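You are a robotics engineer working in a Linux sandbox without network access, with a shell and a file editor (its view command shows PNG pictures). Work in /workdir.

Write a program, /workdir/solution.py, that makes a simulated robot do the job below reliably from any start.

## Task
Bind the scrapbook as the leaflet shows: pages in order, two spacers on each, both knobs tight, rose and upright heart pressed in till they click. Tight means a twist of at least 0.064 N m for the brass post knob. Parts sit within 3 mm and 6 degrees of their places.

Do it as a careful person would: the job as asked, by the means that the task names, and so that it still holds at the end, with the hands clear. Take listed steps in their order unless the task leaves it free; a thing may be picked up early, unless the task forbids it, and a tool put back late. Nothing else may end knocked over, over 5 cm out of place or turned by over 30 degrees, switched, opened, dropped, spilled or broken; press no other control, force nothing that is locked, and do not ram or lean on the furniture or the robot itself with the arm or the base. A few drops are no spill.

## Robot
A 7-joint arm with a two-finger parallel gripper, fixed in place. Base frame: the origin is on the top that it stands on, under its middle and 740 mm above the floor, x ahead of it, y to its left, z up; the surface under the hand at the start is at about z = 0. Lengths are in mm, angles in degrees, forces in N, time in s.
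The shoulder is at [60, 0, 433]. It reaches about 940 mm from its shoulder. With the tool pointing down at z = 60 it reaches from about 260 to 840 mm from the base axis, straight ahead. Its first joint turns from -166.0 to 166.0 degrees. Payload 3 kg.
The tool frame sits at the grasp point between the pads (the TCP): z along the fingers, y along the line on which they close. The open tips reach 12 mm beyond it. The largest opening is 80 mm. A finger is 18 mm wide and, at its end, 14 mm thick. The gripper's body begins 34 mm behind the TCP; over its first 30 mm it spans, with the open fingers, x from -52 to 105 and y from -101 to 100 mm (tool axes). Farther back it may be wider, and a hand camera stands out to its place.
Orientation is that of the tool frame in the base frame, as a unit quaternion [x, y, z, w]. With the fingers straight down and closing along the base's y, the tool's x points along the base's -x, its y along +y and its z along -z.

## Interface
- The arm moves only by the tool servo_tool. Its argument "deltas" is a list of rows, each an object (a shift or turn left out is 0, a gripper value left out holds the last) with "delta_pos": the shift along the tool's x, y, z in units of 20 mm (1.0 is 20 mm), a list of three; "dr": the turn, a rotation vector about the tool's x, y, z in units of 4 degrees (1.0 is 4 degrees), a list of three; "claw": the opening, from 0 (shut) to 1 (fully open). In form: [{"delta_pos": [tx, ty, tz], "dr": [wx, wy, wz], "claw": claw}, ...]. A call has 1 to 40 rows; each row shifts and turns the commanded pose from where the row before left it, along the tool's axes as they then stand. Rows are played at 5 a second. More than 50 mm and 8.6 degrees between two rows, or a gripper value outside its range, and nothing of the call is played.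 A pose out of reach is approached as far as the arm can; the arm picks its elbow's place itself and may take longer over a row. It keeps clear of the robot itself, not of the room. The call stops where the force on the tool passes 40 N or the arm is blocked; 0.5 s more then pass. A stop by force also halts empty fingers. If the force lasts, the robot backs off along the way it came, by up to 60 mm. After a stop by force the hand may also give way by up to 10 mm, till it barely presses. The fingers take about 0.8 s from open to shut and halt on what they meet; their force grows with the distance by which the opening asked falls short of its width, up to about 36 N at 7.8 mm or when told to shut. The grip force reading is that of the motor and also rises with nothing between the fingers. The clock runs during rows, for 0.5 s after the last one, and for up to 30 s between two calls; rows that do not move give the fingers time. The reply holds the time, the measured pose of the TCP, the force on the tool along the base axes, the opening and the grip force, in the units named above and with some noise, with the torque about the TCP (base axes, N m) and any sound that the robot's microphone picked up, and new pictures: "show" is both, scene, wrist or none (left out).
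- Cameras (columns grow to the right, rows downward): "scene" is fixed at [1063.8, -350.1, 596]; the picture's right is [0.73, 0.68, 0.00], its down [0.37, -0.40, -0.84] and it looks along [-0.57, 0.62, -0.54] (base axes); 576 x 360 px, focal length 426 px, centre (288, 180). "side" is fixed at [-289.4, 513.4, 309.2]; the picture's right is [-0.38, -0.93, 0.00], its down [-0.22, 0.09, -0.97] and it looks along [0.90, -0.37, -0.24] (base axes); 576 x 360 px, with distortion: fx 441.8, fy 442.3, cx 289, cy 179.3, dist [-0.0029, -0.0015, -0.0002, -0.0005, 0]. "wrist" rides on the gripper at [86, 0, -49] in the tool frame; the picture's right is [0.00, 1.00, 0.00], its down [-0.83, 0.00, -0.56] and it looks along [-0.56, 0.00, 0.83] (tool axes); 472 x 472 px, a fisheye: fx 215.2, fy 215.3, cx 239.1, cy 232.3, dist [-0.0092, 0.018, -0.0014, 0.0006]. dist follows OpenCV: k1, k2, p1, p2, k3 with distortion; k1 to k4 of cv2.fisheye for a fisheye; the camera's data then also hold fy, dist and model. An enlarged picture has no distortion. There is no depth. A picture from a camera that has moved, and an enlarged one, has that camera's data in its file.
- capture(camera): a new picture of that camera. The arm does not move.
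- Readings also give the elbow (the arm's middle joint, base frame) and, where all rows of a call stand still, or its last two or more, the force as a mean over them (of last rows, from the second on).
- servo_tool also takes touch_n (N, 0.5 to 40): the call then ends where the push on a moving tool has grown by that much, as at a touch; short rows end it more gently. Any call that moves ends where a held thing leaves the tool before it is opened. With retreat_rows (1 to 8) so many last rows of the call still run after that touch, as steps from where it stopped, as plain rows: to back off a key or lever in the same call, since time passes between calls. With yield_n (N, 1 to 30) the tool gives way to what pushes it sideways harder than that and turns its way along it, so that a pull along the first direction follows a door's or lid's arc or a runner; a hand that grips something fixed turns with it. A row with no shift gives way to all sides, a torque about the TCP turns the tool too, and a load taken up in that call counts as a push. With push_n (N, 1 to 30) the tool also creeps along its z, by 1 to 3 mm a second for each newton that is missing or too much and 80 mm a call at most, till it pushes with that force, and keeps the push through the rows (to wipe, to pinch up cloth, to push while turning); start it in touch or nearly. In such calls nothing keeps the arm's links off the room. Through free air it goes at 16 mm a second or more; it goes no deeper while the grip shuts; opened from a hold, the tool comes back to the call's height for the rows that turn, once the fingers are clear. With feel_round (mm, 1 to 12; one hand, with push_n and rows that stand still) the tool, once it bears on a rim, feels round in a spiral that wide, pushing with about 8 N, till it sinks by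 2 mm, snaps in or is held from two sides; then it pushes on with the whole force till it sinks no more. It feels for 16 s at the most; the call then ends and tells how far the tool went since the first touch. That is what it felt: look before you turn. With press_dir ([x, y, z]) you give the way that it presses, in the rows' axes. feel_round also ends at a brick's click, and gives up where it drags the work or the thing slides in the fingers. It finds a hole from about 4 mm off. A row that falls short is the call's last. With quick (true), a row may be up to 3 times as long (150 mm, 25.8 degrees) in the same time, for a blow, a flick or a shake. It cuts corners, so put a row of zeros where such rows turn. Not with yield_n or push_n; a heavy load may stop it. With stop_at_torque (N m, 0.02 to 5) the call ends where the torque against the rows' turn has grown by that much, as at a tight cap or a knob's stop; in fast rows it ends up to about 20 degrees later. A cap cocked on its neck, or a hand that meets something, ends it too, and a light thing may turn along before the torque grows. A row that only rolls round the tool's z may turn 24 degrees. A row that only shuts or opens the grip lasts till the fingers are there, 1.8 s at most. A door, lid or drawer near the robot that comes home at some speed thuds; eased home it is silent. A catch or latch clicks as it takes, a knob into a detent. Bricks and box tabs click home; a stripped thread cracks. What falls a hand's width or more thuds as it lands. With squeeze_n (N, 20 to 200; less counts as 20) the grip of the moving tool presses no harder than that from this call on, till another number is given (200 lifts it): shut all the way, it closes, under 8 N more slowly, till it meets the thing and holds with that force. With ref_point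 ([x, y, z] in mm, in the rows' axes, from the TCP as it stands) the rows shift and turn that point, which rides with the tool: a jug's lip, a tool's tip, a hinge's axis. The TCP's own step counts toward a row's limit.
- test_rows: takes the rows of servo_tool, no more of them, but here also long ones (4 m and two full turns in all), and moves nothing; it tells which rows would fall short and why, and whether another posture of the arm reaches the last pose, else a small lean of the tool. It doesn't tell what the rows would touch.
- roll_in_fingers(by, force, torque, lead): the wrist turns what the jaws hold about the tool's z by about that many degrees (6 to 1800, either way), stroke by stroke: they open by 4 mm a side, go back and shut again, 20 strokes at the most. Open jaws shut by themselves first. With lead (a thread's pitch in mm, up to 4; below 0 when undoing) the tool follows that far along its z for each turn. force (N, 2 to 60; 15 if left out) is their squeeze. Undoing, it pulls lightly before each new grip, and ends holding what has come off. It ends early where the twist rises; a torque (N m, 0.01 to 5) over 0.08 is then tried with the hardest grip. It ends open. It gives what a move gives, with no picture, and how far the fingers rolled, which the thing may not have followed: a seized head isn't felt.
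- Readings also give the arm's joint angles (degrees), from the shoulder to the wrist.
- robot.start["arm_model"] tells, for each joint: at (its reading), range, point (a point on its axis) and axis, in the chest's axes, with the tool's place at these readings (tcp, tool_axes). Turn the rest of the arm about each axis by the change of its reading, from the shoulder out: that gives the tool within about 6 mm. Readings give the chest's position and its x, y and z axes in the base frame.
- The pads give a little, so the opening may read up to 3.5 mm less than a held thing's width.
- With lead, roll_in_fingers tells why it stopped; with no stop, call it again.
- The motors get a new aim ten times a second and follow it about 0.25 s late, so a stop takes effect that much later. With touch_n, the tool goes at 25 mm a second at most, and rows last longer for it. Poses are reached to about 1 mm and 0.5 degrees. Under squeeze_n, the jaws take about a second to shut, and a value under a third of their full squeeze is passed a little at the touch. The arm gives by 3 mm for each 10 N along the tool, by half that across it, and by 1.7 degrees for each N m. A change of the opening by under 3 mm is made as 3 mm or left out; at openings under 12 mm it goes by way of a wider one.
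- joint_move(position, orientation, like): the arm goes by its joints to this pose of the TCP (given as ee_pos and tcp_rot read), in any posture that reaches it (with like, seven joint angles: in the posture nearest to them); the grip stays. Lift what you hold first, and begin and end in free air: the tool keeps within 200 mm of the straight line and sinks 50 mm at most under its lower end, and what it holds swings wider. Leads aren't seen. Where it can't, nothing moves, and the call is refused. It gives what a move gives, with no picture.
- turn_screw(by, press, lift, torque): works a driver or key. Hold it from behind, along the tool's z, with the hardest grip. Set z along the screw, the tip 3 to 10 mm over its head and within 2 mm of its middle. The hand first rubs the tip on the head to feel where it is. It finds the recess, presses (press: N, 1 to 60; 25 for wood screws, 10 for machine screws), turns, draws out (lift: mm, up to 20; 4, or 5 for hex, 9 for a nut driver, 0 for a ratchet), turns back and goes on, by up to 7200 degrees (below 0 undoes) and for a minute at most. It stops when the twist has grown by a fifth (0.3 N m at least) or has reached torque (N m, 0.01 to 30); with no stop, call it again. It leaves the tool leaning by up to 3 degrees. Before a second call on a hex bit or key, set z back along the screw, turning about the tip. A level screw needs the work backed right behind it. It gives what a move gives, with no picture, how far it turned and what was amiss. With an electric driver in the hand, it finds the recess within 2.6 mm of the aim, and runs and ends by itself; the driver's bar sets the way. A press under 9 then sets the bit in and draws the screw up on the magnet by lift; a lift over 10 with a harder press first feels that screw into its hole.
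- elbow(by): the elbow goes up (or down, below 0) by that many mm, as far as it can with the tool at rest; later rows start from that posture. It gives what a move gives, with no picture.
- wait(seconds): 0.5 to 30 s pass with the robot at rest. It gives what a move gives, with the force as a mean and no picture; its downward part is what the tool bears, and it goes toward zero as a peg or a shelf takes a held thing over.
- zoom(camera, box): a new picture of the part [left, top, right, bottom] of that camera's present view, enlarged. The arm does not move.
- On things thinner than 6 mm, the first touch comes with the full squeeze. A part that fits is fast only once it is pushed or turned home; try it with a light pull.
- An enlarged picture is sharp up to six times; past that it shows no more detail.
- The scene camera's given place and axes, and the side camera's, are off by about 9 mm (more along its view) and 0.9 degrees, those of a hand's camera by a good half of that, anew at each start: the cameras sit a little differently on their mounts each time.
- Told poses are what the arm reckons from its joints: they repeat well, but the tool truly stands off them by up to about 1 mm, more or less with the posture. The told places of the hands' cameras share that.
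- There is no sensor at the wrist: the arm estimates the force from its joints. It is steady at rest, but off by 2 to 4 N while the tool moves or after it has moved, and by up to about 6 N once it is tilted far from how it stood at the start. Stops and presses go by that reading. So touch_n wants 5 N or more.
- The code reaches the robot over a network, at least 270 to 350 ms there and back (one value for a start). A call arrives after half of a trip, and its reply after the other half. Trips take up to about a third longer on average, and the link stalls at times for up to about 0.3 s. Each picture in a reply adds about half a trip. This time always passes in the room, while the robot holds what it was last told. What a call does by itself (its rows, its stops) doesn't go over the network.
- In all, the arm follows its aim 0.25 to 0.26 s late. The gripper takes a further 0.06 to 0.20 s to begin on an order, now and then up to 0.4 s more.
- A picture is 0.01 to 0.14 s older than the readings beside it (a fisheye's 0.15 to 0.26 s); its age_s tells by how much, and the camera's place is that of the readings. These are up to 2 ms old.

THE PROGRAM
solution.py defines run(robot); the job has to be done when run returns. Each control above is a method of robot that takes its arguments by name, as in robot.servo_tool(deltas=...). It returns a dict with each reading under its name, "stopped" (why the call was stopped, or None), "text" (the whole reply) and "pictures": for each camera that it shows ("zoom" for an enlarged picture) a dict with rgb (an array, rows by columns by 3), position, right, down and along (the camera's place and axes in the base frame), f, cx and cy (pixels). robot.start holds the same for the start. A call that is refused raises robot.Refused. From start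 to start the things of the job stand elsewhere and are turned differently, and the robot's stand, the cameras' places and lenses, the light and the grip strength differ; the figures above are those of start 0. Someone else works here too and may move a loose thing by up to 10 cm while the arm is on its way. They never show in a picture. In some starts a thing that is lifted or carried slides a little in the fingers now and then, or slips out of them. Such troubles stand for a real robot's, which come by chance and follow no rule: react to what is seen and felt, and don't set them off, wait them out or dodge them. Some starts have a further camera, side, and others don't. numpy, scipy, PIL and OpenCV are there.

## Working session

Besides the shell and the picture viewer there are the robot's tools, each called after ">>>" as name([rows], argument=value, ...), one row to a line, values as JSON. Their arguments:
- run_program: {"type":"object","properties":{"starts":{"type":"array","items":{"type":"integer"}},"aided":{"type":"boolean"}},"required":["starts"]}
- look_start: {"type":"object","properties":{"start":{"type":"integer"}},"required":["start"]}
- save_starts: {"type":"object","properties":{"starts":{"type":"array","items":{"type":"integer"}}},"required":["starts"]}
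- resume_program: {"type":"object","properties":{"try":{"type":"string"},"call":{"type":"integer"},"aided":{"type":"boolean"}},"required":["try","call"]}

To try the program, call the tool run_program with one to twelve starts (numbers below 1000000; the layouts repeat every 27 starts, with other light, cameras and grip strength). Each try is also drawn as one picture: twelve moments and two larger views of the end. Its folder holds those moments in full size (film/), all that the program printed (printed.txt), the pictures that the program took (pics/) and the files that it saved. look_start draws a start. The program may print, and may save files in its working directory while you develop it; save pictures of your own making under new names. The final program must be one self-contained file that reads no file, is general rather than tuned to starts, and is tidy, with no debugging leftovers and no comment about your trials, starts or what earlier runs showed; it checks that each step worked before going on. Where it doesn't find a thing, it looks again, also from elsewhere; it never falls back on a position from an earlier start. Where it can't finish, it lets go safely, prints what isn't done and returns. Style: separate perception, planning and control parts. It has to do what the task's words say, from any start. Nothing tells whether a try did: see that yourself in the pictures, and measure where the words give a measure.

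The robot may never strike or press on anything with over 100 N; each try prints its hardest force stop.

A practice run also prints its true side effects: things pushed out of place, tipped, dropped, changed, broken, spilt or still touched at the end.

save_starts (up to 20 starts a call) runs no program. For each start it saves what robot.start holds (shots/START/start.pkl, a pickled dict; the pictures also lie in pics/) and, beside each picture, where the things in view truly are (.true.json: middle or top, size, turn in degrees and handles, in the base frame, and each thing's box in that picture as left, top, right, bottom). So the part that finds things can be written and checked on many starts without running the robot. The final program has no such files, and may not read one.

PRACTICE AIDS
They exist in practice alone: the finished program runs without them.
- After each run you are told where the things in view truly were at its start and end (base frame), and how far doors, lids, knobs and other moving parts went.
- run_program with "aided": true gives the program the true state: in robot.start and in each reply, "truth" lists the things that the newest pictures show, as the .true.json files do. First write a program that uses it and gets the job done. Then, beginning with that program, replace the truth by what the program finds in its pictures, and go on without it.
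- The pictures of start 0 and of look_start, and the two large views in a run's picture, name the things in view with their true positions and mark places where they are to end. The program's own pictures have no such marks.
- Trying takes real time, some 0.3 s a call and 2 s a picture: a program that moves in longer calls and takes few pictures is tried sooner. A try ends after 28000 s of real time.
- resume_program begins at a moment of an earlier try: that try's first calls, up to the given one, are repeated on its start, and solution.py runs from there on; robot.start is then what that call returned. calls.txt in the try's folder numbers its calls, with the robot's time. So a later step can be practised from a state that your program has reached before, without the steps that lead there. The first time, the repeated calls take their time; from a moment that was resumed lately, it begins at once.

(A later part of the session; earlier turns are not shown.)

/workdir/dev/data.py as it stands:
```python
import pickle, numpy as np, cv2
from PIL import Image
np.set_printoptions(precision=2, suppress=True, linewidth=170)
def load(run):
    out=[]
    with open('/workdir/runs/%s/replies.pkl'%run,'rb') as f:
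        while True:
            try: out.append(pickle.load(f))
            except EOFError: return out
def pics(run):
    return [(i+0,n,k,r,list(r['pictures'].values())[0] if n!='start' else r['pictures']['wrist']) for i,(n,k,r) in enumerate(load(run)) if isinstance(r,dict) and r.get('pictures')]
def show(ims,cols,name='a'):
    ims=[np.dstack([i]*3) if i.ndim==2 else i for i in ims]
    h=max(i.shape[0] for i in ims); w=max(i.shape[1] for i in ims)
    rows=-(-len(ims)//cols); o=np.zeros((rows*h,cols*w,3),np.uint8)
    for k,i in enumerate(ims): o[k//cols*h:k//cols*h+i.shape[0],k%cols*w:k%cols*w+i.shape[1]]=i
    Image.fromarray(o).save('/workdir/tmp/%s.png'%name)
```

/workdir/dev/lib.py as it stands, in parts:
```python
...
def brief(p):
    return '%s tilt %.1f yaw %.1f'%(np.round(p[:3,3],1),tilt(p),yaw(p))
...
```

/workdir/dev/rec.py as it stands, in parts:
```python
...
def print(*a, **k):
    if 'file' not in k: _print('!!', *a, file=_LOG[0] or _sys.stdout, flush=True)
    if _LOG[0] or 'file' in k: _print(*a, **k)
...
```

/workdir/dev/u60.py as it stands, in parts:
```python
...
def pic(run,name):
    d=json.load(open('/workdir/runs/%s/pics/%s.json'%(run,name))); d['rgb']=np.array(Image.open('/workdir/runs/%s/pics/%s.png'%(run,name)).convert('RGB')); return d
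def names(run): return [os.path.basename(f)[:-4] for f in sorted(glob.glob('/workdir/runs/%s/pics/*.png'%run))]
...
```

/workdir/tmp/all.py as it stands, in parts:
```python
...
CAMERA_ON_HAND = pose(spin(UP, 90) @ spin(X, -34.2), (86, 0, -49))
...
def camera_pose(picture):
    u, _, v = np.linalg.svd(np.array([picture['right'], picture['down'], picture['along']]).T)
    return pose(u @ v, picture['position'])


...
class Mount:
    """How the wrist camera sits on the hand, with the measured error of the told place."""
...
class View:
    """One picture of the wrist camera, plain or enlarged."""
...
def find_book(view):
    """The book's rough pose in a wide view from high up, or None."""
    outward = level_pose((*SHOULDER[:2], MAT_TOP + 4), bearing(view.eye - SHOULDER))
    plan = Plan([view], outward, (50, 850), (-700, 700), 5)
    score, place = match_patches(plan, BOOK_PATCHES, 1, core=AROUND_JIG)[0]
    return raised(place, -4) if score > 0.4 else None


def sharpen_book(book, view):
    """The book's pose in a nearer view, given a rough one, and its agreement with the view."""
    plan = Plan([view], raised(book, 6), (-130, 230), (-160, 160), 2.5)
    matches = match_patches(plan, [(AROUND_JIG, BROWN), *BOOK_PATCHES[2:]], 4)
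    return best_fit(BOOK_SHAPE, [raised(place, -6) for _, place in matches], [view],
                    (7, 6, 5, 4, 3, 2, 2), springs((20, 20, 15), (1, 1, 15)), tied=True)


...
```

```bash
cd /workdir; sed -n 300,600p src/h_job.py; cat src/g_arm.py
```

```text
                return hover, rest
        return None

    def put_down(self):
        """Lays the held part on a free spot, the usual way up as far as the hand can turn it."""
        kind, way = self.held, self.choose_rest()
        if way is None:
            self.unwind()
            way = self.choose_rest()
        if way is None:
            raise Trouble(f'there is no free spot for the {kind.name}')
        self.travel(way[:1])
        self.arm.lower(way[1], 6, slow=15)
        place = self.arm.hand @ np.linalg.inv(self.hold)
        self.let_go()
        self.scene.loose.append(Thing(kind, place, None if kind.sheet else 3.0))
        self.update_room()

    def recover(self):
        """Frees the hand and takes stock anew."""
        self.arm.lift(30)
        slipped = self.held is not None and self.arm.width < 5
        if slipped or self.adrift is None:
            self.lost_at = self.arm.hand[:3, 3]
        if slipped:
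            self.adrift, self.held = self.held, None
        if self.held is not None:
            self.put_down()
        self.survey()
        if self.adrift in SMALL_PARTS:
            self.search_piles(self.adrift)
        elif self.adrift in SHEETS and all(thing.kind is not self.adrift for thing in self.scene.loose):
            self.search_round(self.adrift)
        self.update_room()


class Binder(Worker):
    """Does the leaflet's steps, and sees that each is done before it goes on."""

    def __init__(self, robot):
        super().__init__(robot)
        self.step, self.misses = None, 0
        self.delivered = False  # the step's part was let go on its post or in its socket
        self.fast = False  # it was felt to go tight, or heard to click

    @property
    def seat(self):
        return self.scene.seat(self.step)

    def do(self, step):
        self.step, self.misses, self.setbacks, self.scene.faintest = step, 0, 0, 1.0
        self.adrift, self.lost_at = None, apply(self.seat, step.kind.middle)
        self.delivered = self.fast = upset = False
        for _ in range(MOST_TRIES):
            try:
                if upset:
                    self.recover()
                    self.check_stack()
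                elif not self.surveys:
                    self.survey()
                if self.advance(self.delivered or upset and self.adrift is not None):
                    return
                upset = False
            except SETBACKS as setback:
                print(f'{step.name}: {setback}')
                self.setbacks, upset = self.setbacks + 1, True
        raise Trouble('too many tries')

    def advance(self, may_be_there):
        """Does what the step needs next; tells whether the step was seen to be done."""
        kind = self.step.kind
        place = self.inspect() if may_be_there else None
        if place is None and self.delivered:
            self.delivered = False
            raise Trouble(f'the {kind.name} is not seen in its place')
        if place is None:
            self.deliver()
            return False
        self.scene.forget_near(apply(place, kind.middle))
        self.update_room()
        if is_home(kind, place, self.seat) and (self.fast or kind.sheet or kind is SPACER):
            self.scene.built.append(Thing(kind, place if kind is ROSE else self.seat))
            self.update_room()
            return True
        self.drive_home(Thing(kind, place))
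        return False

    def deliver(self):
        """Fetches a part and puts it on the book, or else puts it down to take it in a better way."""
        kind = self.step.kind
        if kind in CHARMS and not self.delivered:
            self.scene.sight_cover(self.look_twice(self.scene.top_sheet.middle, True), 1.5)
        if not self.fetch(kind, self.seat):
            return
        self.delivered = self.fast = self.arm.clicked = False
        misses = self.misses
        while self.misses < misses + 3 and (drop := self.hover_over_seat()) is not None:
            if (self.thread if kind.sheet else self.insert)(drop):
                self.delivered, self.fast = True, kind in CHARMS and self.arm.clicked
                self.adrift, self.lost_at = kind, self.arm.hand[:3, 3]
                return self.tighten() if kind is KNOB else self.let_go()
            self.misses += 1
            self.arm.lift(max(5, self.entry(drop)[2, 3] + 8 - self.arm.aim[2, 3]))
        self.put_down()
        if self.misses > misses:
            self.check_stack()

    def check_stack(self):
        """Measures the posts anew; if the back cover has left its jig, carries it back by a post."""
        scene, book = self.scene, self.scene.book
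        for _ in range(0 if self.step.kind in CHARMS or scene.book_is_covered() else 3):
            place = scene.sight_stack(self.look_twice(apply(scene.top_sheet.place, (36, 0, 20)), True))
            if place is None or within(place, book, 0.7, 1.0):
                return
            if tilt(place) < 1.5 and place[2, 3] < book[2, 3] + 2:
                scene.move_book(level_pose((*place[:2, 3], book[2, 3]), yaw(place)))
                return self.update_room()
            holds = [pose(hand_axes(turn), (0, y, POST_TOP - 3))
                     for turn in (90, 270) for _, y in POST_SIDES]
            hold = min(holds, key=lambda one: strain(book @ one))
            self.travel([raised(place @ hold, 40)], 24)
            self.close_on(BACK_COVER, place @ hold, 8)
            self.run_along(line(self.arm.aim, raised(book @ hold, 8), 2, 1))
            self.arm.lower(book @ hold, 6, pace=1.5)
            self.let_go()

    def entry(self, drop):
        """The hand's pose at which the held part is about to meet its post or socket."""
        seated = drop @ np.linalg.inv(self.hold)
        mouth = self.seat[2, 3] if self.held in CHARMS else self.scene.book[2, 3] + POST_TOP
        return raised(drop, mouth - apply(seated, self.held.points)[:, 2].min())

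    def hover_over_seat(self):
        """Brings the held part over its seat; gives the pose to lower it to, if there is one."""
        looked = False
        for _ in range(4):
            for _, drop in seat_stances(self.room, self.held, self.hold, self.seat, self.arm.aim)[:6]:
                hover = hover_over(self.room, self.entry(drop), self.moving_points(), 8)
                if self.arm.reaches([*swing(self.arm.aim, hover), drop]):
                    break
            else:
                return None
            if looked and within(hover, self.arm.aim, 12, 12):
                return drop
            self.travel([hover])
            if self.held in CHARMS:
                self.scene.sight_cover([self.arm.zoom(self.scene.top_sheet.middle, 70)], 0.4)
            self.check_hold()
            looked = True
        return None

    def approach(self, drop):
        """Goes to just above where the held part meets its post or socket; gives that meeting pose."""
        entry = self.entry(drop)
        if not self.arm.reach(raised(entry, 3)):
            raise Trouble(f'the {self.held.name} met something on its way to the book')
        return entry

    def thread(self, drop):
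        """Lowers the held sheet on to the posts; tells whether it went down.

        Later attempts aim a little long or short, where the camera is least sure.
        """
        drop = shifted(drop, (0, 0, 1, -1)[self.misses % 4] * spin(UP, heading_of(drop))[:, 0])
        entry = self.approach(drop)
        self.arm.lower(raised(entry, -8), 8, slow=12, pace=2)
        shift, swing_angle = self.check_hold()
        if shift > 2.5 or swing_angle > 2 or self.arm.hand[2, 3] > entry[2, 3] - 6:
            return False
        self.arm.lower(raised(drop, -0.5), 10, slow=5, pace=2)
        return self.arm.hand[2, 3] < drop[2, 3] + 4.5

    def insert(self, drop):
        """Lowers a small part on to its post, or its pin into the socket; tells whether it went in.

        Later attempts feel round for the way.
        """
        kind, entry = self.held, self.approach(drop)
        way = entry[2, 3] - drop[2, 3]
        if kind in CHARMS:
            drop = raised(entry, -min(5.0, way))
        enough = entry[2, 3] - {SPACER: 6.0, KNOB: 0.6}.get(kind, min(2.6, way - 0.8))
        self.arm.lower(drop, 5 if kind in CHARMS else 6, slow=60, pace=2.5 if kind is SPACER else 1.3)
        if self.misses > 0 and self.arm.hand[2, 3] > enough:
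            self.arm.push(8, feel_round=3)
            if kind not in CHARMS:
                self.arm.lower(raised(self.arm.aim, drop[2, 3] - self.arm.aim[2, 3]), 6, slow=60)
        return self.arm.hand[2, 3] < enough

    def tighten(self):
        """Screws the knob between the fingers down till it is tight."""
        self.held = None
        self.fast = any(self.arm.roll(1800, KNOB_TORQUE) for _ in range(5))
        self.arm.lift(25)

    def inspect(self):
        """Looks for the step's part at its seat; gives its pose there, or None."""
        kind, middle = self.step.kind, apply(self.seat, self.step.kind.middle)
        if kind in CHARMS:
            views = self.look_twice(middle, False)
            place, _ = find_on_seat(kind, self.seat, views)
            return place if is_there(kind, place, views) else None
        radius, distance = (80, 150) if kind.sheet else (kind.radius + 16, 128)
        for turn, pitch in ((0, round(pitch_of(self.arm.aim))), (70, 0), (-140, 15)):
            view = self.look(middle, radius, 38, distance, heading_of(self.arm.aim) + turn, pitch)
            place, score = find_on_seat(kind, self.seat, [view])
            if score > (0.41 if kind is SPACER else 0.6):
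                if not kind.sheet or sheet_by_colour(place, [view]) is kind:
                    return place
        return None

    def drive_home(self, thing):
        """Sees to a part that is on its post or in its socket, but not yet as it should be."""
        kind, askew = thing.kind, wrap(yaw(self.seat) - yaw(thing.place))
        self.delivered = True
        if kind is KNOB:
            self.straddle(thing, 6)
            if self.fast:  # it went tight before it was down, so it starts afresh
                self.arm.roll(-900, 2 * KNOB_TORQUE)
            self.tighten()
        elif kind is HEART and abs(askew) > 3:
            self.straddle(thing, 10)
            self.arm.set_opening(0, squeeze_n=kind.squeeze)
            about = pose(at=thing.place[:3, 3])
            straight = about @ pose(spin(UP, askew)) @ np.linalg.inv(about) @ self.arm.aim
            self.arm.follow(line(self.arm.aim, straight, 5, 2))
            self.arm.settle(straight)
            self.let_go()
        elif kind in CHARMS:
            self.press(thing)
        else:
            self.scene.loose.append(thing)
            self.update_room()
            self.delivered = False

    def straddle(self, thing, depth):
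        """Brings the open fingers straight down on both sides of a part on the book."""
        turns = range(0, 360, 15) if thing.kind.round else thing.kind.headings[:2]
        middle = thing.middle if thing.kind is HEART else thing.place[:3, 3]
        hands = [pose(hand_axes(yaw(thing.place) + turn), middle + depth * UP) for turn in turns]
        self.travel((raised(hand, 30) for _, hand in stances(self.room, hands, 25, self.arm.aim)), 34)
        if not self.arm.reach(raised(self.arm.aim, -30), slow=16):
            raise Trouble(f'the fingers met something on their way to the {thing.kind.name}')

    def press(self, thing):
        """Presses the heart or the rose into its socket with the shut fingers, till it clicks."""
        top = apply(thing.place, (0, 0, thing.kind.points[:, 2].max()))
        hands = [pose(hand_axes(yaw(self.seat) + turn), top + TIP * UP) for turn in range(0, 360, 15)]
        self.travel((raised(hand, 25) for _, hand in stances(self.room, hands, 0, self.arm.aim)), 0)
        self.arm.lower(raised(self.arm.aim, -32), 5, slow=12, pace=1.2)
        for force in PRESS_FORCES[thing.kind]:
            if not self.arm.clicked:
                self.arm.push(force)
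        self.fast = self.arm.clicked
        self.arm.lift(25)

    def withdraw(self):
        """Puts down whatever is in the fingers and takes the hand clear."""
        self.arm.lift(30)
        if self.held is not None and self.arm.width > 5:
            try:
                self.put_down()
            except SETBACKS:
                self.arm.lower(raised(self.arm.aim, -self.arm.aim[2, 3]), 6, slow=0)
                self.let_go()
        self.arm.lift(max(10, 220 - self.arm.aim[2, 3]))


def run(robot):
    binder, steps = Binder(robot), leaflet_steps()
    try:
        binder.find_board()
        while steps:
            binder.do(steps[0])
            steps.pop(0)
        print('The scrapbook is bound.')
    except Trouble as trouble:
        print(f'Stopped: {trouble}. Not done: {", ".join(step.name for step in steps)}.')
    try:
        binder.withdraw()
    except SETBACKS as setback:
        print(f'The hand could not be taken clear: {setback}.')


# ======================================================================================
# Control
# ======================================================================================

class Arm:
    """Moves the hand, works the gripper and takes pictures."""

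    MOST_ROWS = 40
    GIVE = 0.35  # mm for each N of push

    def __init__(self, robot):
        self.robot, self.reading = robot, robot.start
        picture = robot.start['pictures']['wrist']
        self.mount = Mount(picture)
        self.offset = np.zeros(3)  # from the told place of the TCP to that which the camera implies
        self.aim = self.view_of(picture).hand  # the commanded pose
        self.clicked = False

    def call(self, control, **arguments):
        try:
            return control(**arguments)
        except self.robot.Refused as refusal:
            raise Trouble(f'the robot refused a call ({refusal})') from refusal

    def act(self, control, **arguments):
        """Makes a call that moves the arm, and takes note of its readings and of any click."""
        self.reading = self.call(control, **arguments)
        self.clicked |= any(news.startswith('heard') and ('snap' in news or 'click' in news)
                            for news in self.reading['text'].splitlines())

    @property
    def hand(self):
        return shifted(hand_pose(self.reading), self.offset)

    @property
    def width(self):
        return self.reading['width']

    def view_of(self, picture):
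        view = View(picture, self.mount, self.width)
        self.offset = view.hand[:3, 3] - self.reading['ee_pos']
        return view

    def capture(self):
        return self.view_of(self.call(self.robot.capture, camera='wrist')['pictures']['wrist'])

    def zoom(self, point, radius):
        """An enlarged picture of what lies within a radius of a point."""
        camera, size = self.mount.camera(self.hand), self.mount.lens['rgb'].shape[0]
        half = np.clip(radius / np.linalg.norm(point - camera[:3, 3]) * self.mount.lens['f'], 40, 130)
        middle = np.clip(to_pixels(self.mount.lens, camera, point), half, size - half)
        corners = [int(round(value)) for value in (*(middle - half), *(middle + half))]
        return self.view_of(self.call(self.robot.zoom, camera='wrist', box=corners)['pictures']['zoom'])

    def rows(self, poses):
        steps = [np.linalg.inv(a) @ b for a, b in zip([self.aim, *poses], poses)]
        return [{'delta_pos': (step[:3, 3] / 20).tolist(),
                 'dr': (Rotation.from_matrix(step[:3, :3]).as_rotvec(degrees=True) / 4).tolist()}
                for step in steps]

    def reaches(self, poses):
        """Whether the arm can follow the poses from where it is."""
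        kept = np.unique(np.linspace(0, len(poses) - 1, self.MOST_ROWS).round().astype(int))
        try:
            reply = self.robot.test_rows(deltas=self.rows([poses[index] for index in kept]))
        except self.robot.Refused:
            return False
        return 'every row is in reach' in reply['text']

    def follow(self, poses, opening=None, **guards):
        """Plays the poses and a moment's rest; tells whether the hand got to the last of them."""
        legs = zip([self.aim, *poses], [*poses, poses[-1]])
        poses = [step for start, end in legs for step in line(start, end, 48, 8.4)]
        for first in range(0, len(poses), self.MOST_ROWS):
            part = poses[first:first + self.MOST_ROWS]
            rows = self.rows(part)
            if opening is not None:
                rows[0]['claw'] = min(1.0, opening / FULL_OPENING)
            self.act(self.robot.servo_tool, deltas=rows, **guards)
            distance, turn = apart(self.hand, part[-1])
            self.aim = self.hand if self.reading['stopped'] or distance > 2.5 or turn > 2 else part[-1]
            if self.reading['stopped'] or distance > 12 or turn > 5:
                return False
        return True

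    def jump(self, goal):
        """Goes to a pose by the joints, in whatever posture reaches it."""
        self.act(self.robot.joint_move, position=(goal[:3, 3] - self.offset).tolist(),
                 orientation=Rotation.from_matrix(goal[:3, :3]).as_quat().tolist())
        self.aim = self.hand

    def settle(self, goal, tolerance=0.35):
        """Nudges the hand till it is measured to be at a pose near by, or meets something."""
        for _ in range(4):
            distance, turn = apart(self.hand, goal)
            if distance < tolerance and turn < 0.85 * tolerance:
                break
            if distance > 8 or turn > 5:
                raise Trouble('the hand is not where it was sent')
            if not self.follow([moved(self.aim, twist_between(self.hand, goal) * 0.85)], touch_n=8):
                return
        self.aim = goal

    def lower(self, goal, touch, slow=10.0, pace=2.5):
        """Goes straight to a pose, the last stretch slowly; tells whether nothing was in the way."""
        way = goal[:3, 3] - self.aim[:3, 3]
        near = shifted(goal, -unit(way) * min(slow, np.linalg.norm(way)))
        return self.follow(line(self.aim, near, 20, 4) + line(near, goal, pace, 4), touch_n=touch)

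    def reach(self, goal, tolerance=0.35, slow=0.0):
        """Goes straight down to a pose and settles there; tells whether nothing was in the way."""
        if self.lower(goal, 8, slow, 2) or self.hand[2, 3] < goal[2, 3] + 1.5:
            self.settle(goal, tolerance)
        return apart(self.hand, goal)[0] < 1.8

    def lift(self, by):
        top = raised(self.aim, by)
        clear = raised(self.aim, min(by, 8))
        return self.follow(line(self.aim, clear, 4, 4) + line(clear, top, 20, 4))

    def set_opening(self, opening, **guards):
        self.follow([self.aim], opening, **guards)

    def push(self, force, **guards):
        """Pushes straight down with a force, from where the hand is."""
        self.act(self.robot.servo_tool, deltas=[{'delta_pos': [0, 0, 0]}] * 8, push_n=force,
                 press_dir=(-self.aim[2, :3]).tolist(), **guards)
        self.aim = raised(self.hand, -force * self.GIVE)

    def roll(self, by, torque):
        """Screws what is between the fingers on or off; tells whether the twist rose to the torque."""
        self.act(self.robot.roll_in_fingers, by=by, force=15, torque=torque, lead=float(np.sign(by)))
        self.aim = self.hand
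        return 'rose to the torque' in (self.reading['stopped'] or '')
```

```bash
cd /workdir; cat dev/u60.py dev/u61.py dev/build.sh dev/rec.py dev/ed.py dev/x8.py; ls runs | tail -30
```

```text
from lib import *
def pic(run,name):
    d=json.load(open('/workdir/runs/%s/pics/%s.json'%(run,name))); d['rgb']=np.array(Image.open('/workdir/runs/%s/pics/%s.png'%(run,name)).convert('RGB')); return d
def names(run): return [os.path.basename(f)[:-4] for f in sorted(glob.glob('/workdir/runs/%s/pics/*.png'%run))]
if __name__=='__main__':
    ims=[cv2.resize(pic('033_start645',n)['rgb'],(380,380)) for n in names('033_start645')[3:]][:8]
    ims+=[cv2.resize(pic('033_start559',n)['rgb'],(380,380)) for n in names('033_start559')[3:11]]
    show(ims,4)
from u60 import *
run='033_start559'; N=names(run)
m=Mount(pic(run,'000_wrist'))
V=lambda n: View(pic(run,n),m,80)
book=find_book(V('004_wrist')); print(brief(book))
book,score=sharpen_book(book,V('006_zoom')); print(brief(book),score)
views=[]; ims=[]
for n in ('010_zoom','014_zoom','018_zoom','021_zoom','025_zoom'):
    views.append(V(n))
    if len(views)==1:
        book,s=sharpen_book(book,views[0]); print('near',brief(book),s)
        drop=MAT_TOP-book[2,3]
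        book=level_pose(book[:3,3]+drop*UP,yaw(book))
        m.error=m.error@pose(at=drop*views[0].camera[2,:3])
    book=calibrate(m,BOOK_SHAPE,book,views,(7,5,4,3,2,1.5))
    print(n,brief(book),m.error[:3,3],Rotation.from_matrix(m.error[:3,:3]).as_rotvec(degrees=True),[round(agreement(BOOK_SHAPE,book,[v]),2) for v in views])
book=calibrate(m,BOOK_SHAPE,book,views,(1.5,1,1,.7,.7))
print([round(agreement(BOOK_SHAPE,book,[v]),2) for v in views])
ims=[cv2.resize(draw(v,BOOK_SHAPE,book,1),(472,472)) for v in views]
ims+=[pic('033_start645',n)['rgb'][:,:472] for n in ('000_wrist','000_scene','000_side')]
show(ims,4)
#!/bin/bash
cd /workdir; cat src/*.py > tmp/all.py; if [ "$1" = final ]; then cp tmp/all.py solution.py; else cat tmp/all.py dev/rec.py $1 > solution.py; fi; python -m pyflakes solution.py 2>/dev/null; python -c "import ast;ast.parse(open('solution.py').read())"; wc -l solution.py


# ---- development wrapper
import pickle as _pickle, time as _time, sys as _sys, traceback as _tb
_LOG = [None]
def say(*a):
    print(*a, file=_LOG[0] or _sys.stdout, flush=True)
class Recorder:
    def __init__(self, robot):
        self._r, self.start, self.Refused = robot, robot.start, robot.Refused
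        self._f = open('replies.pkl', 'wb'); _LOG[0] = open('log.txt', 'w'); self._n = 0; self._t0 = _time.time()
        _pickle.dump(('start', {}, robot.start), self._f)
    def __getattr__(self, name):
        def call(**k):
            self._n += 1
            short = ' '.join('%s=%s' % (a, len(b) if a == 'deltas' else np.round(b, 2).tolist() if isinstance(b, list) else b) for a, b in k.items() if a != 'camera')
            try:
                r = getattr(self._r, name)(**k)
            except self.Refused as e:
                _pickle.dump((name, k, str(e)), self._f); say('  #%d' % self._n, name, short, 'REFUSED', e); raise
            _pickle.dump((name, k, r), self._f); self._f.flush()
            keep = [l for l in r['text'].split('\n') if not l.startswith(('chest', 'elbow', 'tcp_rot', 'joints allow', 'torque', 'grasp_f', 'truth', 'picture'))]
            text = ' ; '.join(keep).replace('ee_pos: ', '').replace('wrist_force: ', 'F').replace('joint angles: ', 'q').replace('width: ', 'w').replace('time: ', 't')
            say('  #%d w%d' % (self._n, _time.time() - self._t0), name.replace('servo_tool', 'go'), short, text[:420])
            return r
        return call
def _b(p):
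    return 'None' if p is None else '%s t%.1f y%.1f' % (np.round(p[:3, 3], 1).tolist(), tilt(p), yaw(p))
def _h(p):
    return 'None' if p is None else '%s h%.0f p%.0f tw%.0f' % (np.round(p[:3, 3], 1).tolist(), heading_of(p), pitch_of(p), twist_of(p))
def _inhand(h):
    p = np.linalg.inv(h)
    return 'part at %s z-axis %s' % (np.round(p[:3, 3], 2).tolist(), np.round(np.degrees(np.arcsin(np.clip(p[:2, 2], -1, 1))), 1).tolist())
def _spy(owner, name, after=None, before=None):
    f = owner[name] if isinstance(owner, dict) else getattr(owner, name)
    def g(*a, **k):
        if before: say('>', name, before(*a, **k))
        t = _time.process_time(); r = f(*a, **k); t = _time.process_time() - t
        if after: say('<', name, after(r, *a, **k), '(%.1fs)' % t if t > 1 else '')
        return r
    if isinstance(owner, dict): owner[name] = g
    else: setattr(owner, name, g)
_G = globals()
_spy(_G, 'find_book', lambda r, *a: _b(r))
_spy(_G, 'sharpen_book', lambda r, *a: '%s %.2f' % (_b(r[0]), r[1]))
_spy(Worker, 'measure_book', lambda r, s, b: '%s %s mount %s %s' % (r, _b(s.scene.book), np.round(s.arm.mount.error[:3, 3], 2), np.round(Rotation.from_matrix(s.arm.mount.error[:3, :3]).as_rotvec(degrees=True), 2)))
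_spy(Scene, 'take_stock', lambda r, s, v: 'leaflet %s ' % _b(np.linalg.inv(s.book) @ s.leaflet) + '; '.join('%s %s %s' % (t.kind.name, np.round(t.middle).astype(int).tolist(), '%.1f' % t.strength if t.rough else 't%.0f' % tilt(t.place)) for t in s.loose))
_spy(_G, 'recognise', lambda r, *a: '%s %s' % (r[0].name, _b(r[1])))
_spy(_G, 'is_there', lambda r, k, p, V: '%s %s %s %s' % (r, k.name, _b(p), [round(agreement(k.shape, p, [v]), 2) for v in V]))
_spy(Worker, 'choose_pick', lambda r, *a: 'None' if r is None else 'MAKESHIFT ' * r.hold.makeshift + 'cost %.1f w%d %s grasp %s drop %s' % (r.cost, r.hold.width, _inhand(r.hold.matrix), _h(r.grasp), _h(r.drop)))
_spy(_G, 'measure_hold', lambda r, k, e, v: '%s %.2f (expected %s) turn %.1f' % (_inhand(r[0]), r[1], _inhand(e), apart(r[0], e)[1]))
_spy(_G, 'find_on_seat', lambda r, k, s, v: '%s %.2f' % (_b(np.linalg.inv(s) @ r[0]), r[1]))
for _n in ('insert', 'thread'): _spy(Binder, _n, lambda r, s, d: '%s depth %.1f left %.1f' % (r, s.entry(d)[2, 3] - s.arm.hand[2, 3], s.arm.hand[2, 3] - d[2, 3]), lambda s, d: _h(d))
_spy(Scene, 'sight_cover', lambda r, s, v, p: '%s %.2f' % (_b(np.linalg.inv(s.book) @ s.top_sheet.place), agreement(COVER_SHAPE, s.top_sheet.place, v)))
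_spy(_G, 'spot_by_parallax', lambda r, *a: np.round(r).tolist())
_spy(_G, 'is_sheet', lambda r, k, p, V: '%s %s %s %s' % (r, k.name, _b(p), [round(agreement(k.shape, p, [v]), 2) for v in facing_views(k, p, V)]))
_spy(_G, 'find_fallen_sheet', lambda r, *a: _b(r))
def _snap(s, st):
    pack = lambda T: [(t.kind.name, t.place, t.strength, t.tries) for t in T]
    n = s.arm.robot._n
    _pickle.dump(dict(step=st.name, book=s.scene.book, leaflet=s.scene.leaflet, loose=pack(s.scene.loose), built=pack(s.scene.built), error=s.arm.mount.error, aim=s.arm.aim, offset=s.arm.offset, lens=s.arm.mount.lens, surveys=s.surveys), open('state_%d.pkl' % n, 'wb'))
    return '======== %s (call %d)' % (st.name, n)
_spy(Binder, 'do', None, _snap)
for _n in ('press', 'straddle'): _spy(Binder, _n, None, lambda *a: '')
for _n in ('survey', 'recover', 'put_down', 'unwind', 'drag'): _spy(Worker, _n, None, lambda *a: '')
_print = print
def print(*a, **k):
    if 'file' not in k: _print('!!', *a, file=_LOG[0] or _sys.stdout, flush=True)
    if _LOG[0] or 'file' in k: _print(*a, **k)
def resumed(robot, path):
    d = _pickle.load(open(path, 'rb')); K = {k.name: k for k in SHEETS + SMALL_PARTS + [BACK_COVER]}
    start = dict(robot.start); start['pictures'] = {'wrist': d['lens']}; robot.start = start
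    w = Binder(robot); w.arm.aim, w.arm.offset, w.arm.mount.error, w.surveys = d['aim'], d['offset'], d['error'], d['surveys']
    w.scene = S = Scene(d['book']); S.leaflet = d['leaflet']
    for name in ('loose', 'built'):
        for k, p, s, t in [q for q in d[name] if q[0] != 'back cover']:
            getattr(S, name).append(Thing(K[k], p, s)); getattr(S, name)[-1].tries = t
    w.update_room(); steps = leaflet_steps()
    return w, steps[[s.name for s in steps].index(d['step']):]
_run = run
def run(robot):
    robot = Recorder(robot)
    try:
        _run(robot)
    except Exception:
        say(_tb.format_exc()); raise
    say('END')
_spy(Scene, 'sight_stack', lambda r, s, v: _b(None if r is None else np.linalg.inv(s.book) @ r))
_spy(Scene, 'threaded_hole', lambda r, s, p: str(r))
def sub(name, old, new, count=1):
    import glob
    path=glob.glob('/workdir/src/%s_*.py'%name)[0] if len(name)==1 else name
    s=open(path).read(); assert old in s, (path, old); open(path,'w').write(s.replace(old,new,count))
def between(name, first, last, new):
    import glob
    path=glob.glob('/workdir/src/%s_*.py'%name)[0] if len(name)==1 else name
    s=open(path).read(); a=s.index(first); b=s.index(last,a+1) if last else len(s); open(path,'w').write(s[:a]+new+s[b:])
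def _run(robot):
    w = Binder(robot)
    w.find_board()
    say('======== survey'); 
    w.survey()
    _snap(w, leaflet_steps()[0])
    print('book', _b(w.scene.book), 'calls', robot._n, [(t.kind.name[:3]) for t in w.scene.loose])
027_start130
027_start131
027_start132
027_start133
028_start136
028_start154
028_start160
028_start161
029_start160
030_start139
030_start140
030_start142
030_start181
031_start142
032_start142
032_start280
032_start291
032_start295
033_start324
033_start353
033_start384
033_start413
033_start443
033_start472
033_start501
033_start530
033_start559
033_start589
033_start617
033_start645
```

```bash
cd /workdir; cat dev/lib.py; cat dev/u62.py; ls runs | wc -l; grep -l "measure_book False" runs/*/log.txt; ls runs/033_start559 runs/033_start559/pics | head -80; nproc
```

```text
import sys,glob,os
sys.path.insert(0,'/workdir/dev')
from data import *
_src=''.join(open(f).read() for f in sorted(glob.glob('/workdir/src/*.py')))
open('/workdir/tmp/all.py','w').write(_src)
exec(compile(_src,'/workdir/tmp/all.py','exec'))
def rgb(t):
    l,g,r=np.moveaxis(t,-1,0); R=l+(g+2*r)/3
    return np.clip(np.exp(np.stack([R,R-r,R-r-g],-1))-14,0,255).astype(np.uint8)
def views_of(run):
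    L=load(run); m=Mount(L[0][2]['pictures']['wrist']); out=[]; w=80
    for i,(n,k,r) in enumerate(L):
        if not isinstance(r,dict): continue
        w=r.get('width',w)
        if n!='start' and r.get('pictures'):
            v=View(list(r['pictures'].values())[0],m,w); v.n=i; v.reply=r; out.append(v)
    return m,out,L

def old(name,m):
    d=pickle.load(open('/workdir/runs/%s.pkl'%name,'rb')); v=View(d['pic'],m,d['st'].get('width',80)); v.truth=d.get('truth'); return v
def mount4():
    m=Mount(pickle.load(open('/workdir/shots/4/start.pkl','rb'))['pictures']['wrist'])
    m.error=pose(Rotation.from_rotvec([0.5,0.19,-0.03],degrees=True).as_matrix(),[-0.5,-1.75,8.3]); return m
def draw(view,shape,place,scale=1,im=None,colour=(0,255,255),text=None):
    im=cv2.resize(view.lens['rgb'],None,fx=scale,fy=scale,interpolation=cv2.INTER_CUBIC) if im is None else im
    P=apply(place,shape.edges_seen_from(apply(np.linalg.inv(place),view.eye))[:,:3]); P=P[view.sees(P)]
    for u,v in view.pixels(P)*scale:
        cv2.circle(im,(int(u*16-8),int(v*16-8)),12,colour,-1,cv2.LINE_AA,4)
    if text: cv2.putText(im,text,(3,14),0,.45,(255,255,0))
    return im
def brief(p):
    return '%s tilt %.1f yaw %.1f'%(np.round(p[:3,3],1),tilt(p),yaw(p))
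def family_report(fam,P,V,reach=1.0):
  for n,rows in fam.items():
    sh=rows if isinstance(rows,Shape) else Shape([rows])
    Ps=P if isinstance(P,list) else [P]*len(V)
    fs=[find_edges(sh,p,v,reach) for p,v in zip(Ps,V)]
    f=np.vstack(fs); ac=np.vstack([a[:,3:6]@p[:3,:3] for a,p in zip(fs,Ps)])
    out=[]
    for name,sel in (('+x',ac[:,0]>0),('-x',ac[:,0]<0),('+y',ac[:,1]>0),('-y',ac[:,1]<0)):
        out.append(sel*ac[:,0 if 'x' in name else 1])
    A=np.c_[np.array(out).T,ac[:,2]]
    st=solve(A,f[:,6],f[:,7],0.2,np.eye(5)*1,np.zeros(5)); r=f[:,6]-A@st
    print('%8s'%n,'d(+x,-x,+y,-y,z)',st,'res',np.median(abs(r)).round(2),'distinct',f[:,7].mean().round(2))
import json
def truth_of(start):
    out={}
    for f in sorted(glob.glob('/workdir/shots/%d/pics/*.true.json'%start)):
        d=json.load(open(f)); d=d['things'] if isinstance(d,dict) and 'things' in d else d
        for t in d:
            if 'centre' in t: out[(t['name'],tuple(t['centre']))]=t
    return list(out.values())
def tri(V,px):
    A=np.zeros((3,3)); b=np.zeros(3)
    for v,p in zip(V,px):
        if p is None: continue
        r=v.rays(p); M=np.eye(3)-np.outer(r,r); A+=M; b+=M@v.eye
    return np.linalg.solve(A,b)
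def flat(v,frame,xr,yr,res=20,grid=2,gain=True):
    xs,ys=np.meshgrid(np.arange(*xr,1/res),np.arange(yr[1],yr[0],-1/res))
    im=rgb(v.tones_at(apply(frame,np.dstack([xs,ys,0*xs]))))
    if gain: im=np.clip((im/255.)**0.7*300,0,255).astype(np.uint8)
    for x in np.arange(np.ceil(xr[0]/grid)*grid,xr[1],grid):
        cv2.putText(im,'%g'%x,(int((x-xr[0])*res),10),0,.35,(0,255,255))
        for y in np.arange(np.ceil(yr[0]/grid)*grid,yr[1],grid):
            cv2.circle(im,(int((x-xr[0])*res),int((yr[1]-y)*res)),1,(0,255,255),-1); cv2.putText(im,'%g'%y,(0,int((yr[1]-y)*res)),0,.35,(0,255,255))
    return im
import re
KINDS={k.name:k for k in SHEETS+SMALL_PARTS+[BACK_COVER]}
def state_of(run,n=None):
    fs=sorted(glob.glob('/workdir/runs/%s/state_*.pkl'%run),key=lambda f:int(f.split('_')[-1][:-4]))
    fs=[f for f in fs if n is None or int(f.split('_')[-1][:-4])<=n]
    d=pickle.load(open(fs[-1],'rb')); S=Scene(d['book']); S.leaflet=d['leaflet']
    def un(T):
        out=[]
        for k,p,s,t in T: out.append(Thing(KINDS[k],p,s)); out[-1].tries=t
        return out
    S.loose,S.built=un(d['loose']),S.built+un([q for q in d['built'] if q[0]!='back cover']); return S,d
_cache={}
def view_at(run,n):
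    """the picture of call n"""
    if run not in _cache:
        _cache.clear(); L=load(run); m=Mount(state_of(run)[1]['lens']); m.error=state_of(run)[1]['error']; _cache[run]=L,m
    L,m=_cache[run]
    w=[r['width'] for _,_,r in L[:n+1] if isinstance(r,dict) and 'width' in r][-1]
    v=View(list(L[n][2]['pictures'].values())[-1],m,w); v.n=n; return v
def events(run,prefix):
    """(line, numbers of the picture calls before it, step)"""
    out=[]; P=[]; step=''
    for l in open('/workdir/runs/%s/log.txt'%run):
        m=re.match(r'  #(\d+) w\d+ (zoom|capture)',l)
        if m: P.append(int(m.group(1)))
        if '======== ' in l: step=l.split('======== ')[1].split(' (')[0]
        if l.startswith(prefix): out.append((l.strip(),P[-8:],step))
    return out
def bright(im,scale=1,g=0.6):
    im=cv2.resize(im,None,fx=scale,fy=scale,interpolation=cv2.INTER_CUBIC)/255.; im=np.clip(im,0,1)**g
    return np.clip(im/np.percentile(im,99.5)*255,0,255).astype(np.uint8)
def held_place(line,v,group='expected'):
    m=re.match(r'< measure_hold part at (\[.*?\]) z-axis (\[.*?\]) ([\d.]+) \(expected part at (\[.*?\]) z-axis (\[.*?\])\)',line)
    a,za,s,b,zb=map(eval,m.groups())
    if group=='expected': a,za=b,zb
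    z=np.sin(np.radians(za)); z=np.r_[z,-np.sqrt(1-z@z)]
    return v.hand@pose(turn_between(-UP,z)@np.diag([1.,-1,-1]),a)
from u60 import *
rows=[]
seen=set()
for d in sorted(glob.glob('/workdir/runs/0*_start*'))+sorted(glob.glob('/workdir/shots/*')):
    s=re.search(r'(\d+)$',d).group(1)
    f=sorted(glob.glob(d+'/pics/000_wrist.png'))
    if s in seen or not f: continue
    im=np.array(Image.open(f[0]).convert('RGB')); 
    if im.shape[0]!=472: continue
    seen.add(s)
    yy,xx=np.mgrid[:472,:472]; m=np.hypot(xx-239,yy-232)<215
    v=im[m].max(1)
    rows.append((np.mean(v>=253),s,np.median(im[m].mean(1)),im.mean()))
rows.sort(reverse=True)
print(len(rows))
for r in rows[:14]+rows[len(rows)//2:len(rows)//2+1]+rows[-3:]: print('%5s sat %.2f median %.0f mean %.0f'%(r[1],r[0],r[2],r[3]))
print(np.percentile([r[2] for r in rows],[0,5,25,50,75,95,100]))
118
runs/025_start22/log.txt
runs/030_start142/log.txt
runs/032_start142/log.txt
runs/033_start559:
calls.txt
film
film.png
pics
printed.txt
solution.py

runs/033_start559/pics:
000_scene.json
000_scene.png
000_side.json
000_side.png
000_wrist.json
000_wrist.png
004_wrist.json
004_wrist.png
006_zoom.json
006_zoom.png
010_zoom.json
010_zoom.png
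014_zoom.json
014_zoom.png
018_zoom.json
018_zoom.png
021_zoom.json
021_zoom.png
025_zoom.json
025_zoom.png
030_wrist.json
030_wrist.png
031_zoom.json
031_zoom.png
035_zoom.json
035_zoom.png
039_zoom.json
039_zoom.png
043_zoom.json
043_zoom.png
046_zoom.json
046_zoom.png
050_zoom.json
050_zoom.png
055_wrist.json
055_wrist.png
056_zoom.json
056_zoom.png
060_zoom.json
060_zoom.png
064_zoom.json
064_zoom.png
068_zoom.json
068_zoom.png
071_zoom.json
071_zoom.png
075_zoom.json
075_zoom.png
080_wrist.json
080_wrist.png
085_wrist.json
085_wrist.png
086_zoom.json
086_zoom.png
090_zoom.json
090_zoom.png
093_zoom.json
093_zoom.png
097_zoom.json
097_zoom.png
100_zoom.json
100_zoom.png
104_zoom.json
104_zoom.png
109_wrist.json
109_wrist.png
110_zoom.json
110_zoom.png
114_zoom.json
114_zoom.png
117_zoom.json
2
```

```bash
cd /workdir/dev; cat > u63.py <<'EOF'
from u60 import *
def sequences():
    seen={}
    for d in sorted(glob.glob('/workdir/runs/0[23]*_start*'))[::-1]:
        run=os.path.basename(d); s=run.split('start')[1]
        if int(run[:3])<22: continue
        N=[n for n in names(run) if not n.startswith('000')]
        kinds=''.join('w' if 'wrist' in n else 'z' if 'zoom' in n else '?' for n in N)
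        out=[]
        for m in re.finditer('wzzzzzz',kinds):
            hand=camera_pose(pic(run,N[m.start()]))@np.linalg.inv(CAMERA_ON_HAND)
            if hand[2,3]>430: out.append(N[m.start():m.end()])
            elif out: break
        if out and s not in seen: seen[s]=(run,out)
    return list(seen.values())
if __name__=='__main__':
    S=sequences(); print(len(S)); pickle.dump(S,open('/workdir/tmp/seqs.pkl','wb'))
    for run,seqs in S:
        if run in ('033_start559','032_start142','025_start22','033_start324'):
          for N in seqs[:3]:
            m=Mount(pic(run,'000_wrist')); V=[View(pic(run,n),m,80) for n in N]
            book=find_book(V[0]); book,score=sharpen_book(book,V[1]); print(run,brief(book),round(score,2))
            for v in V[2:]:
                p,s=sharpen_book(book,v); print('    ',brief(p),round(s,2))
EOF
time python u63.py
```

```text
51
033_start559 [466.8 236.8  24.4] tilt 0.1 yaw 0.2 0.82
     [459.6 245.9  21.7] tilt 0.2 yaw 0.2 0.88
     [463.4 235.6  23.2] tilt 0.2 yaw 0.3 0.82
     [473.6 237.   26.4] tilt 0.1 yaw 0.2 0.84
     [585.3 350.9  31.7] tilt 2.6 yaw -177.4 0.29
     [485.9 245.4  22.4] tilt 0.0 yaw 0.2 0.85
033_start559 [462.4 243.7  23.4] tilt 0.3 yaw 0.1 0.78
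     [459.2 244.7  21.5] tilt 0.1 yaw 0.3 0.86
     [463.7 234.4  22.9] tilt 0.2 yaw 0.3 0.79
     [474.  236.6  25.9] tilt 0.2 yaw 0.2 0.84
     [602.  236.2  21.2] tilt 0.3 yaw -179.9 0.6
     [485.4 245.9  22. ] tilt 0.1 yaw 0.2 0.85
033_start559 [475.9 235.3  24.3] tilt 0.4 yaw 0.3 0.69
     [459.4 245.3  21.7] tilt 0.1 yaw 0.2 0.89
     [463.  235.   22.6] tilt 0.2 yaw 0.3 0.8
     [473.6 236.7  26. ] tilt 0.1 yaw 0.2 0.84
     [601.2 235.3  21.1] tilt 0.4 yaw -179.9 0.6
     [485.5 245.2  21.7] tilt 0.1 yaw 0.2 0.85
033_start324 [424.3 184.4   4.3] tilt 0.7 yaw -0.6 0.81
     [419.3 195.    3.8] tilt 0.2 yaw -0.5 0.89
     [420.2 193.5   4.1] tilt 0.3 yaw -0.5 0.89
     [422.3 190.3   5. ] tilt 0.5 yaw -0.5 0.86
     [544.6 194.1   2.8] tilt 0.2 yaw 179.4 0.53
     [424.3 196.8   3.8] tilt 0.1 yaw -0.5 0.87
032_start142 [417.5 247.   11.3] tilt 0.5 yaw -0.1 0.78
     [415.3 246.7  12.4] tilt 0.4 yaw -0.0 0.87
     [415.9 240.7  12.2] tilt 0.4 yaw -0.1 0.88
     [420.9 238.7  15.4] tilt 0.3 yaw 0.0 0.85
     [546.3 238.3  12.7] tilt 0.5 yaw 179.9 0.56
     [429.6 243.5  12.8] tilt 0.3 yaw -0.1 0.87
032_start142 [418.  241.4  14.6] tilt 0.4 yaw -0.0 0.86
     [415.7 246.7  12.3] tilt 0.4 yaw -0.0 0.88
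     [415.9 240.5  12.5] tilt 0.4 yaw -0.1 0.87
     [420.9 238.5  15.5] tilt 0.3 yaw 0.0 0.85
     [546.1 238.7  12.1] tilt 0.7 yaw 180.0 0.57
     [429.6 243.5  12.8] tilt 0.4 yaw -0.0 0.87
025_start22 [ 202.6 -408.6   -5.5] tilt 0.8 yaw -90.4 0.79
     [ 201.5 -444.8  -10.1] tilt 2.2 yaw -89.7 0.42
     [ 207.9 -425.3    3.6] tilt 1.0 yaw -89.9 0.9
     [ 203.7 -414.     1.9] tilt 1.0 yaw -90.4 0.87
     [ 319.5 -497.3   13.8] tilt 0.4 yaw 88.6 0.3
     [ 187.7 -411.4    3.7] tilt 1.1 yaw -89.9 0.88
025_start22 [ 193.3 -406.1   -8.6] tilt 0.7 yaw -90.4 0.74
     [ 200.8 -434.5    2.2] tilt 1.1 yaw -89.9 0.89
     [ 213.5 -429.7  -10.8] tilt 3.0 yaw -90.8 0.45
     [ 203.7 -414.     1.4] tilt 0.9 yaw -90.4 0.88
     [ 345.3 -411.3   -9.8] tilt 0.4 yaw -90.5 0.34
     [ 187.6 -411.     3.8] tilt 1.1 yaw -89.9 0.87
real	1m6.492s
user	1m6.182s
sys	0m0.299s
```

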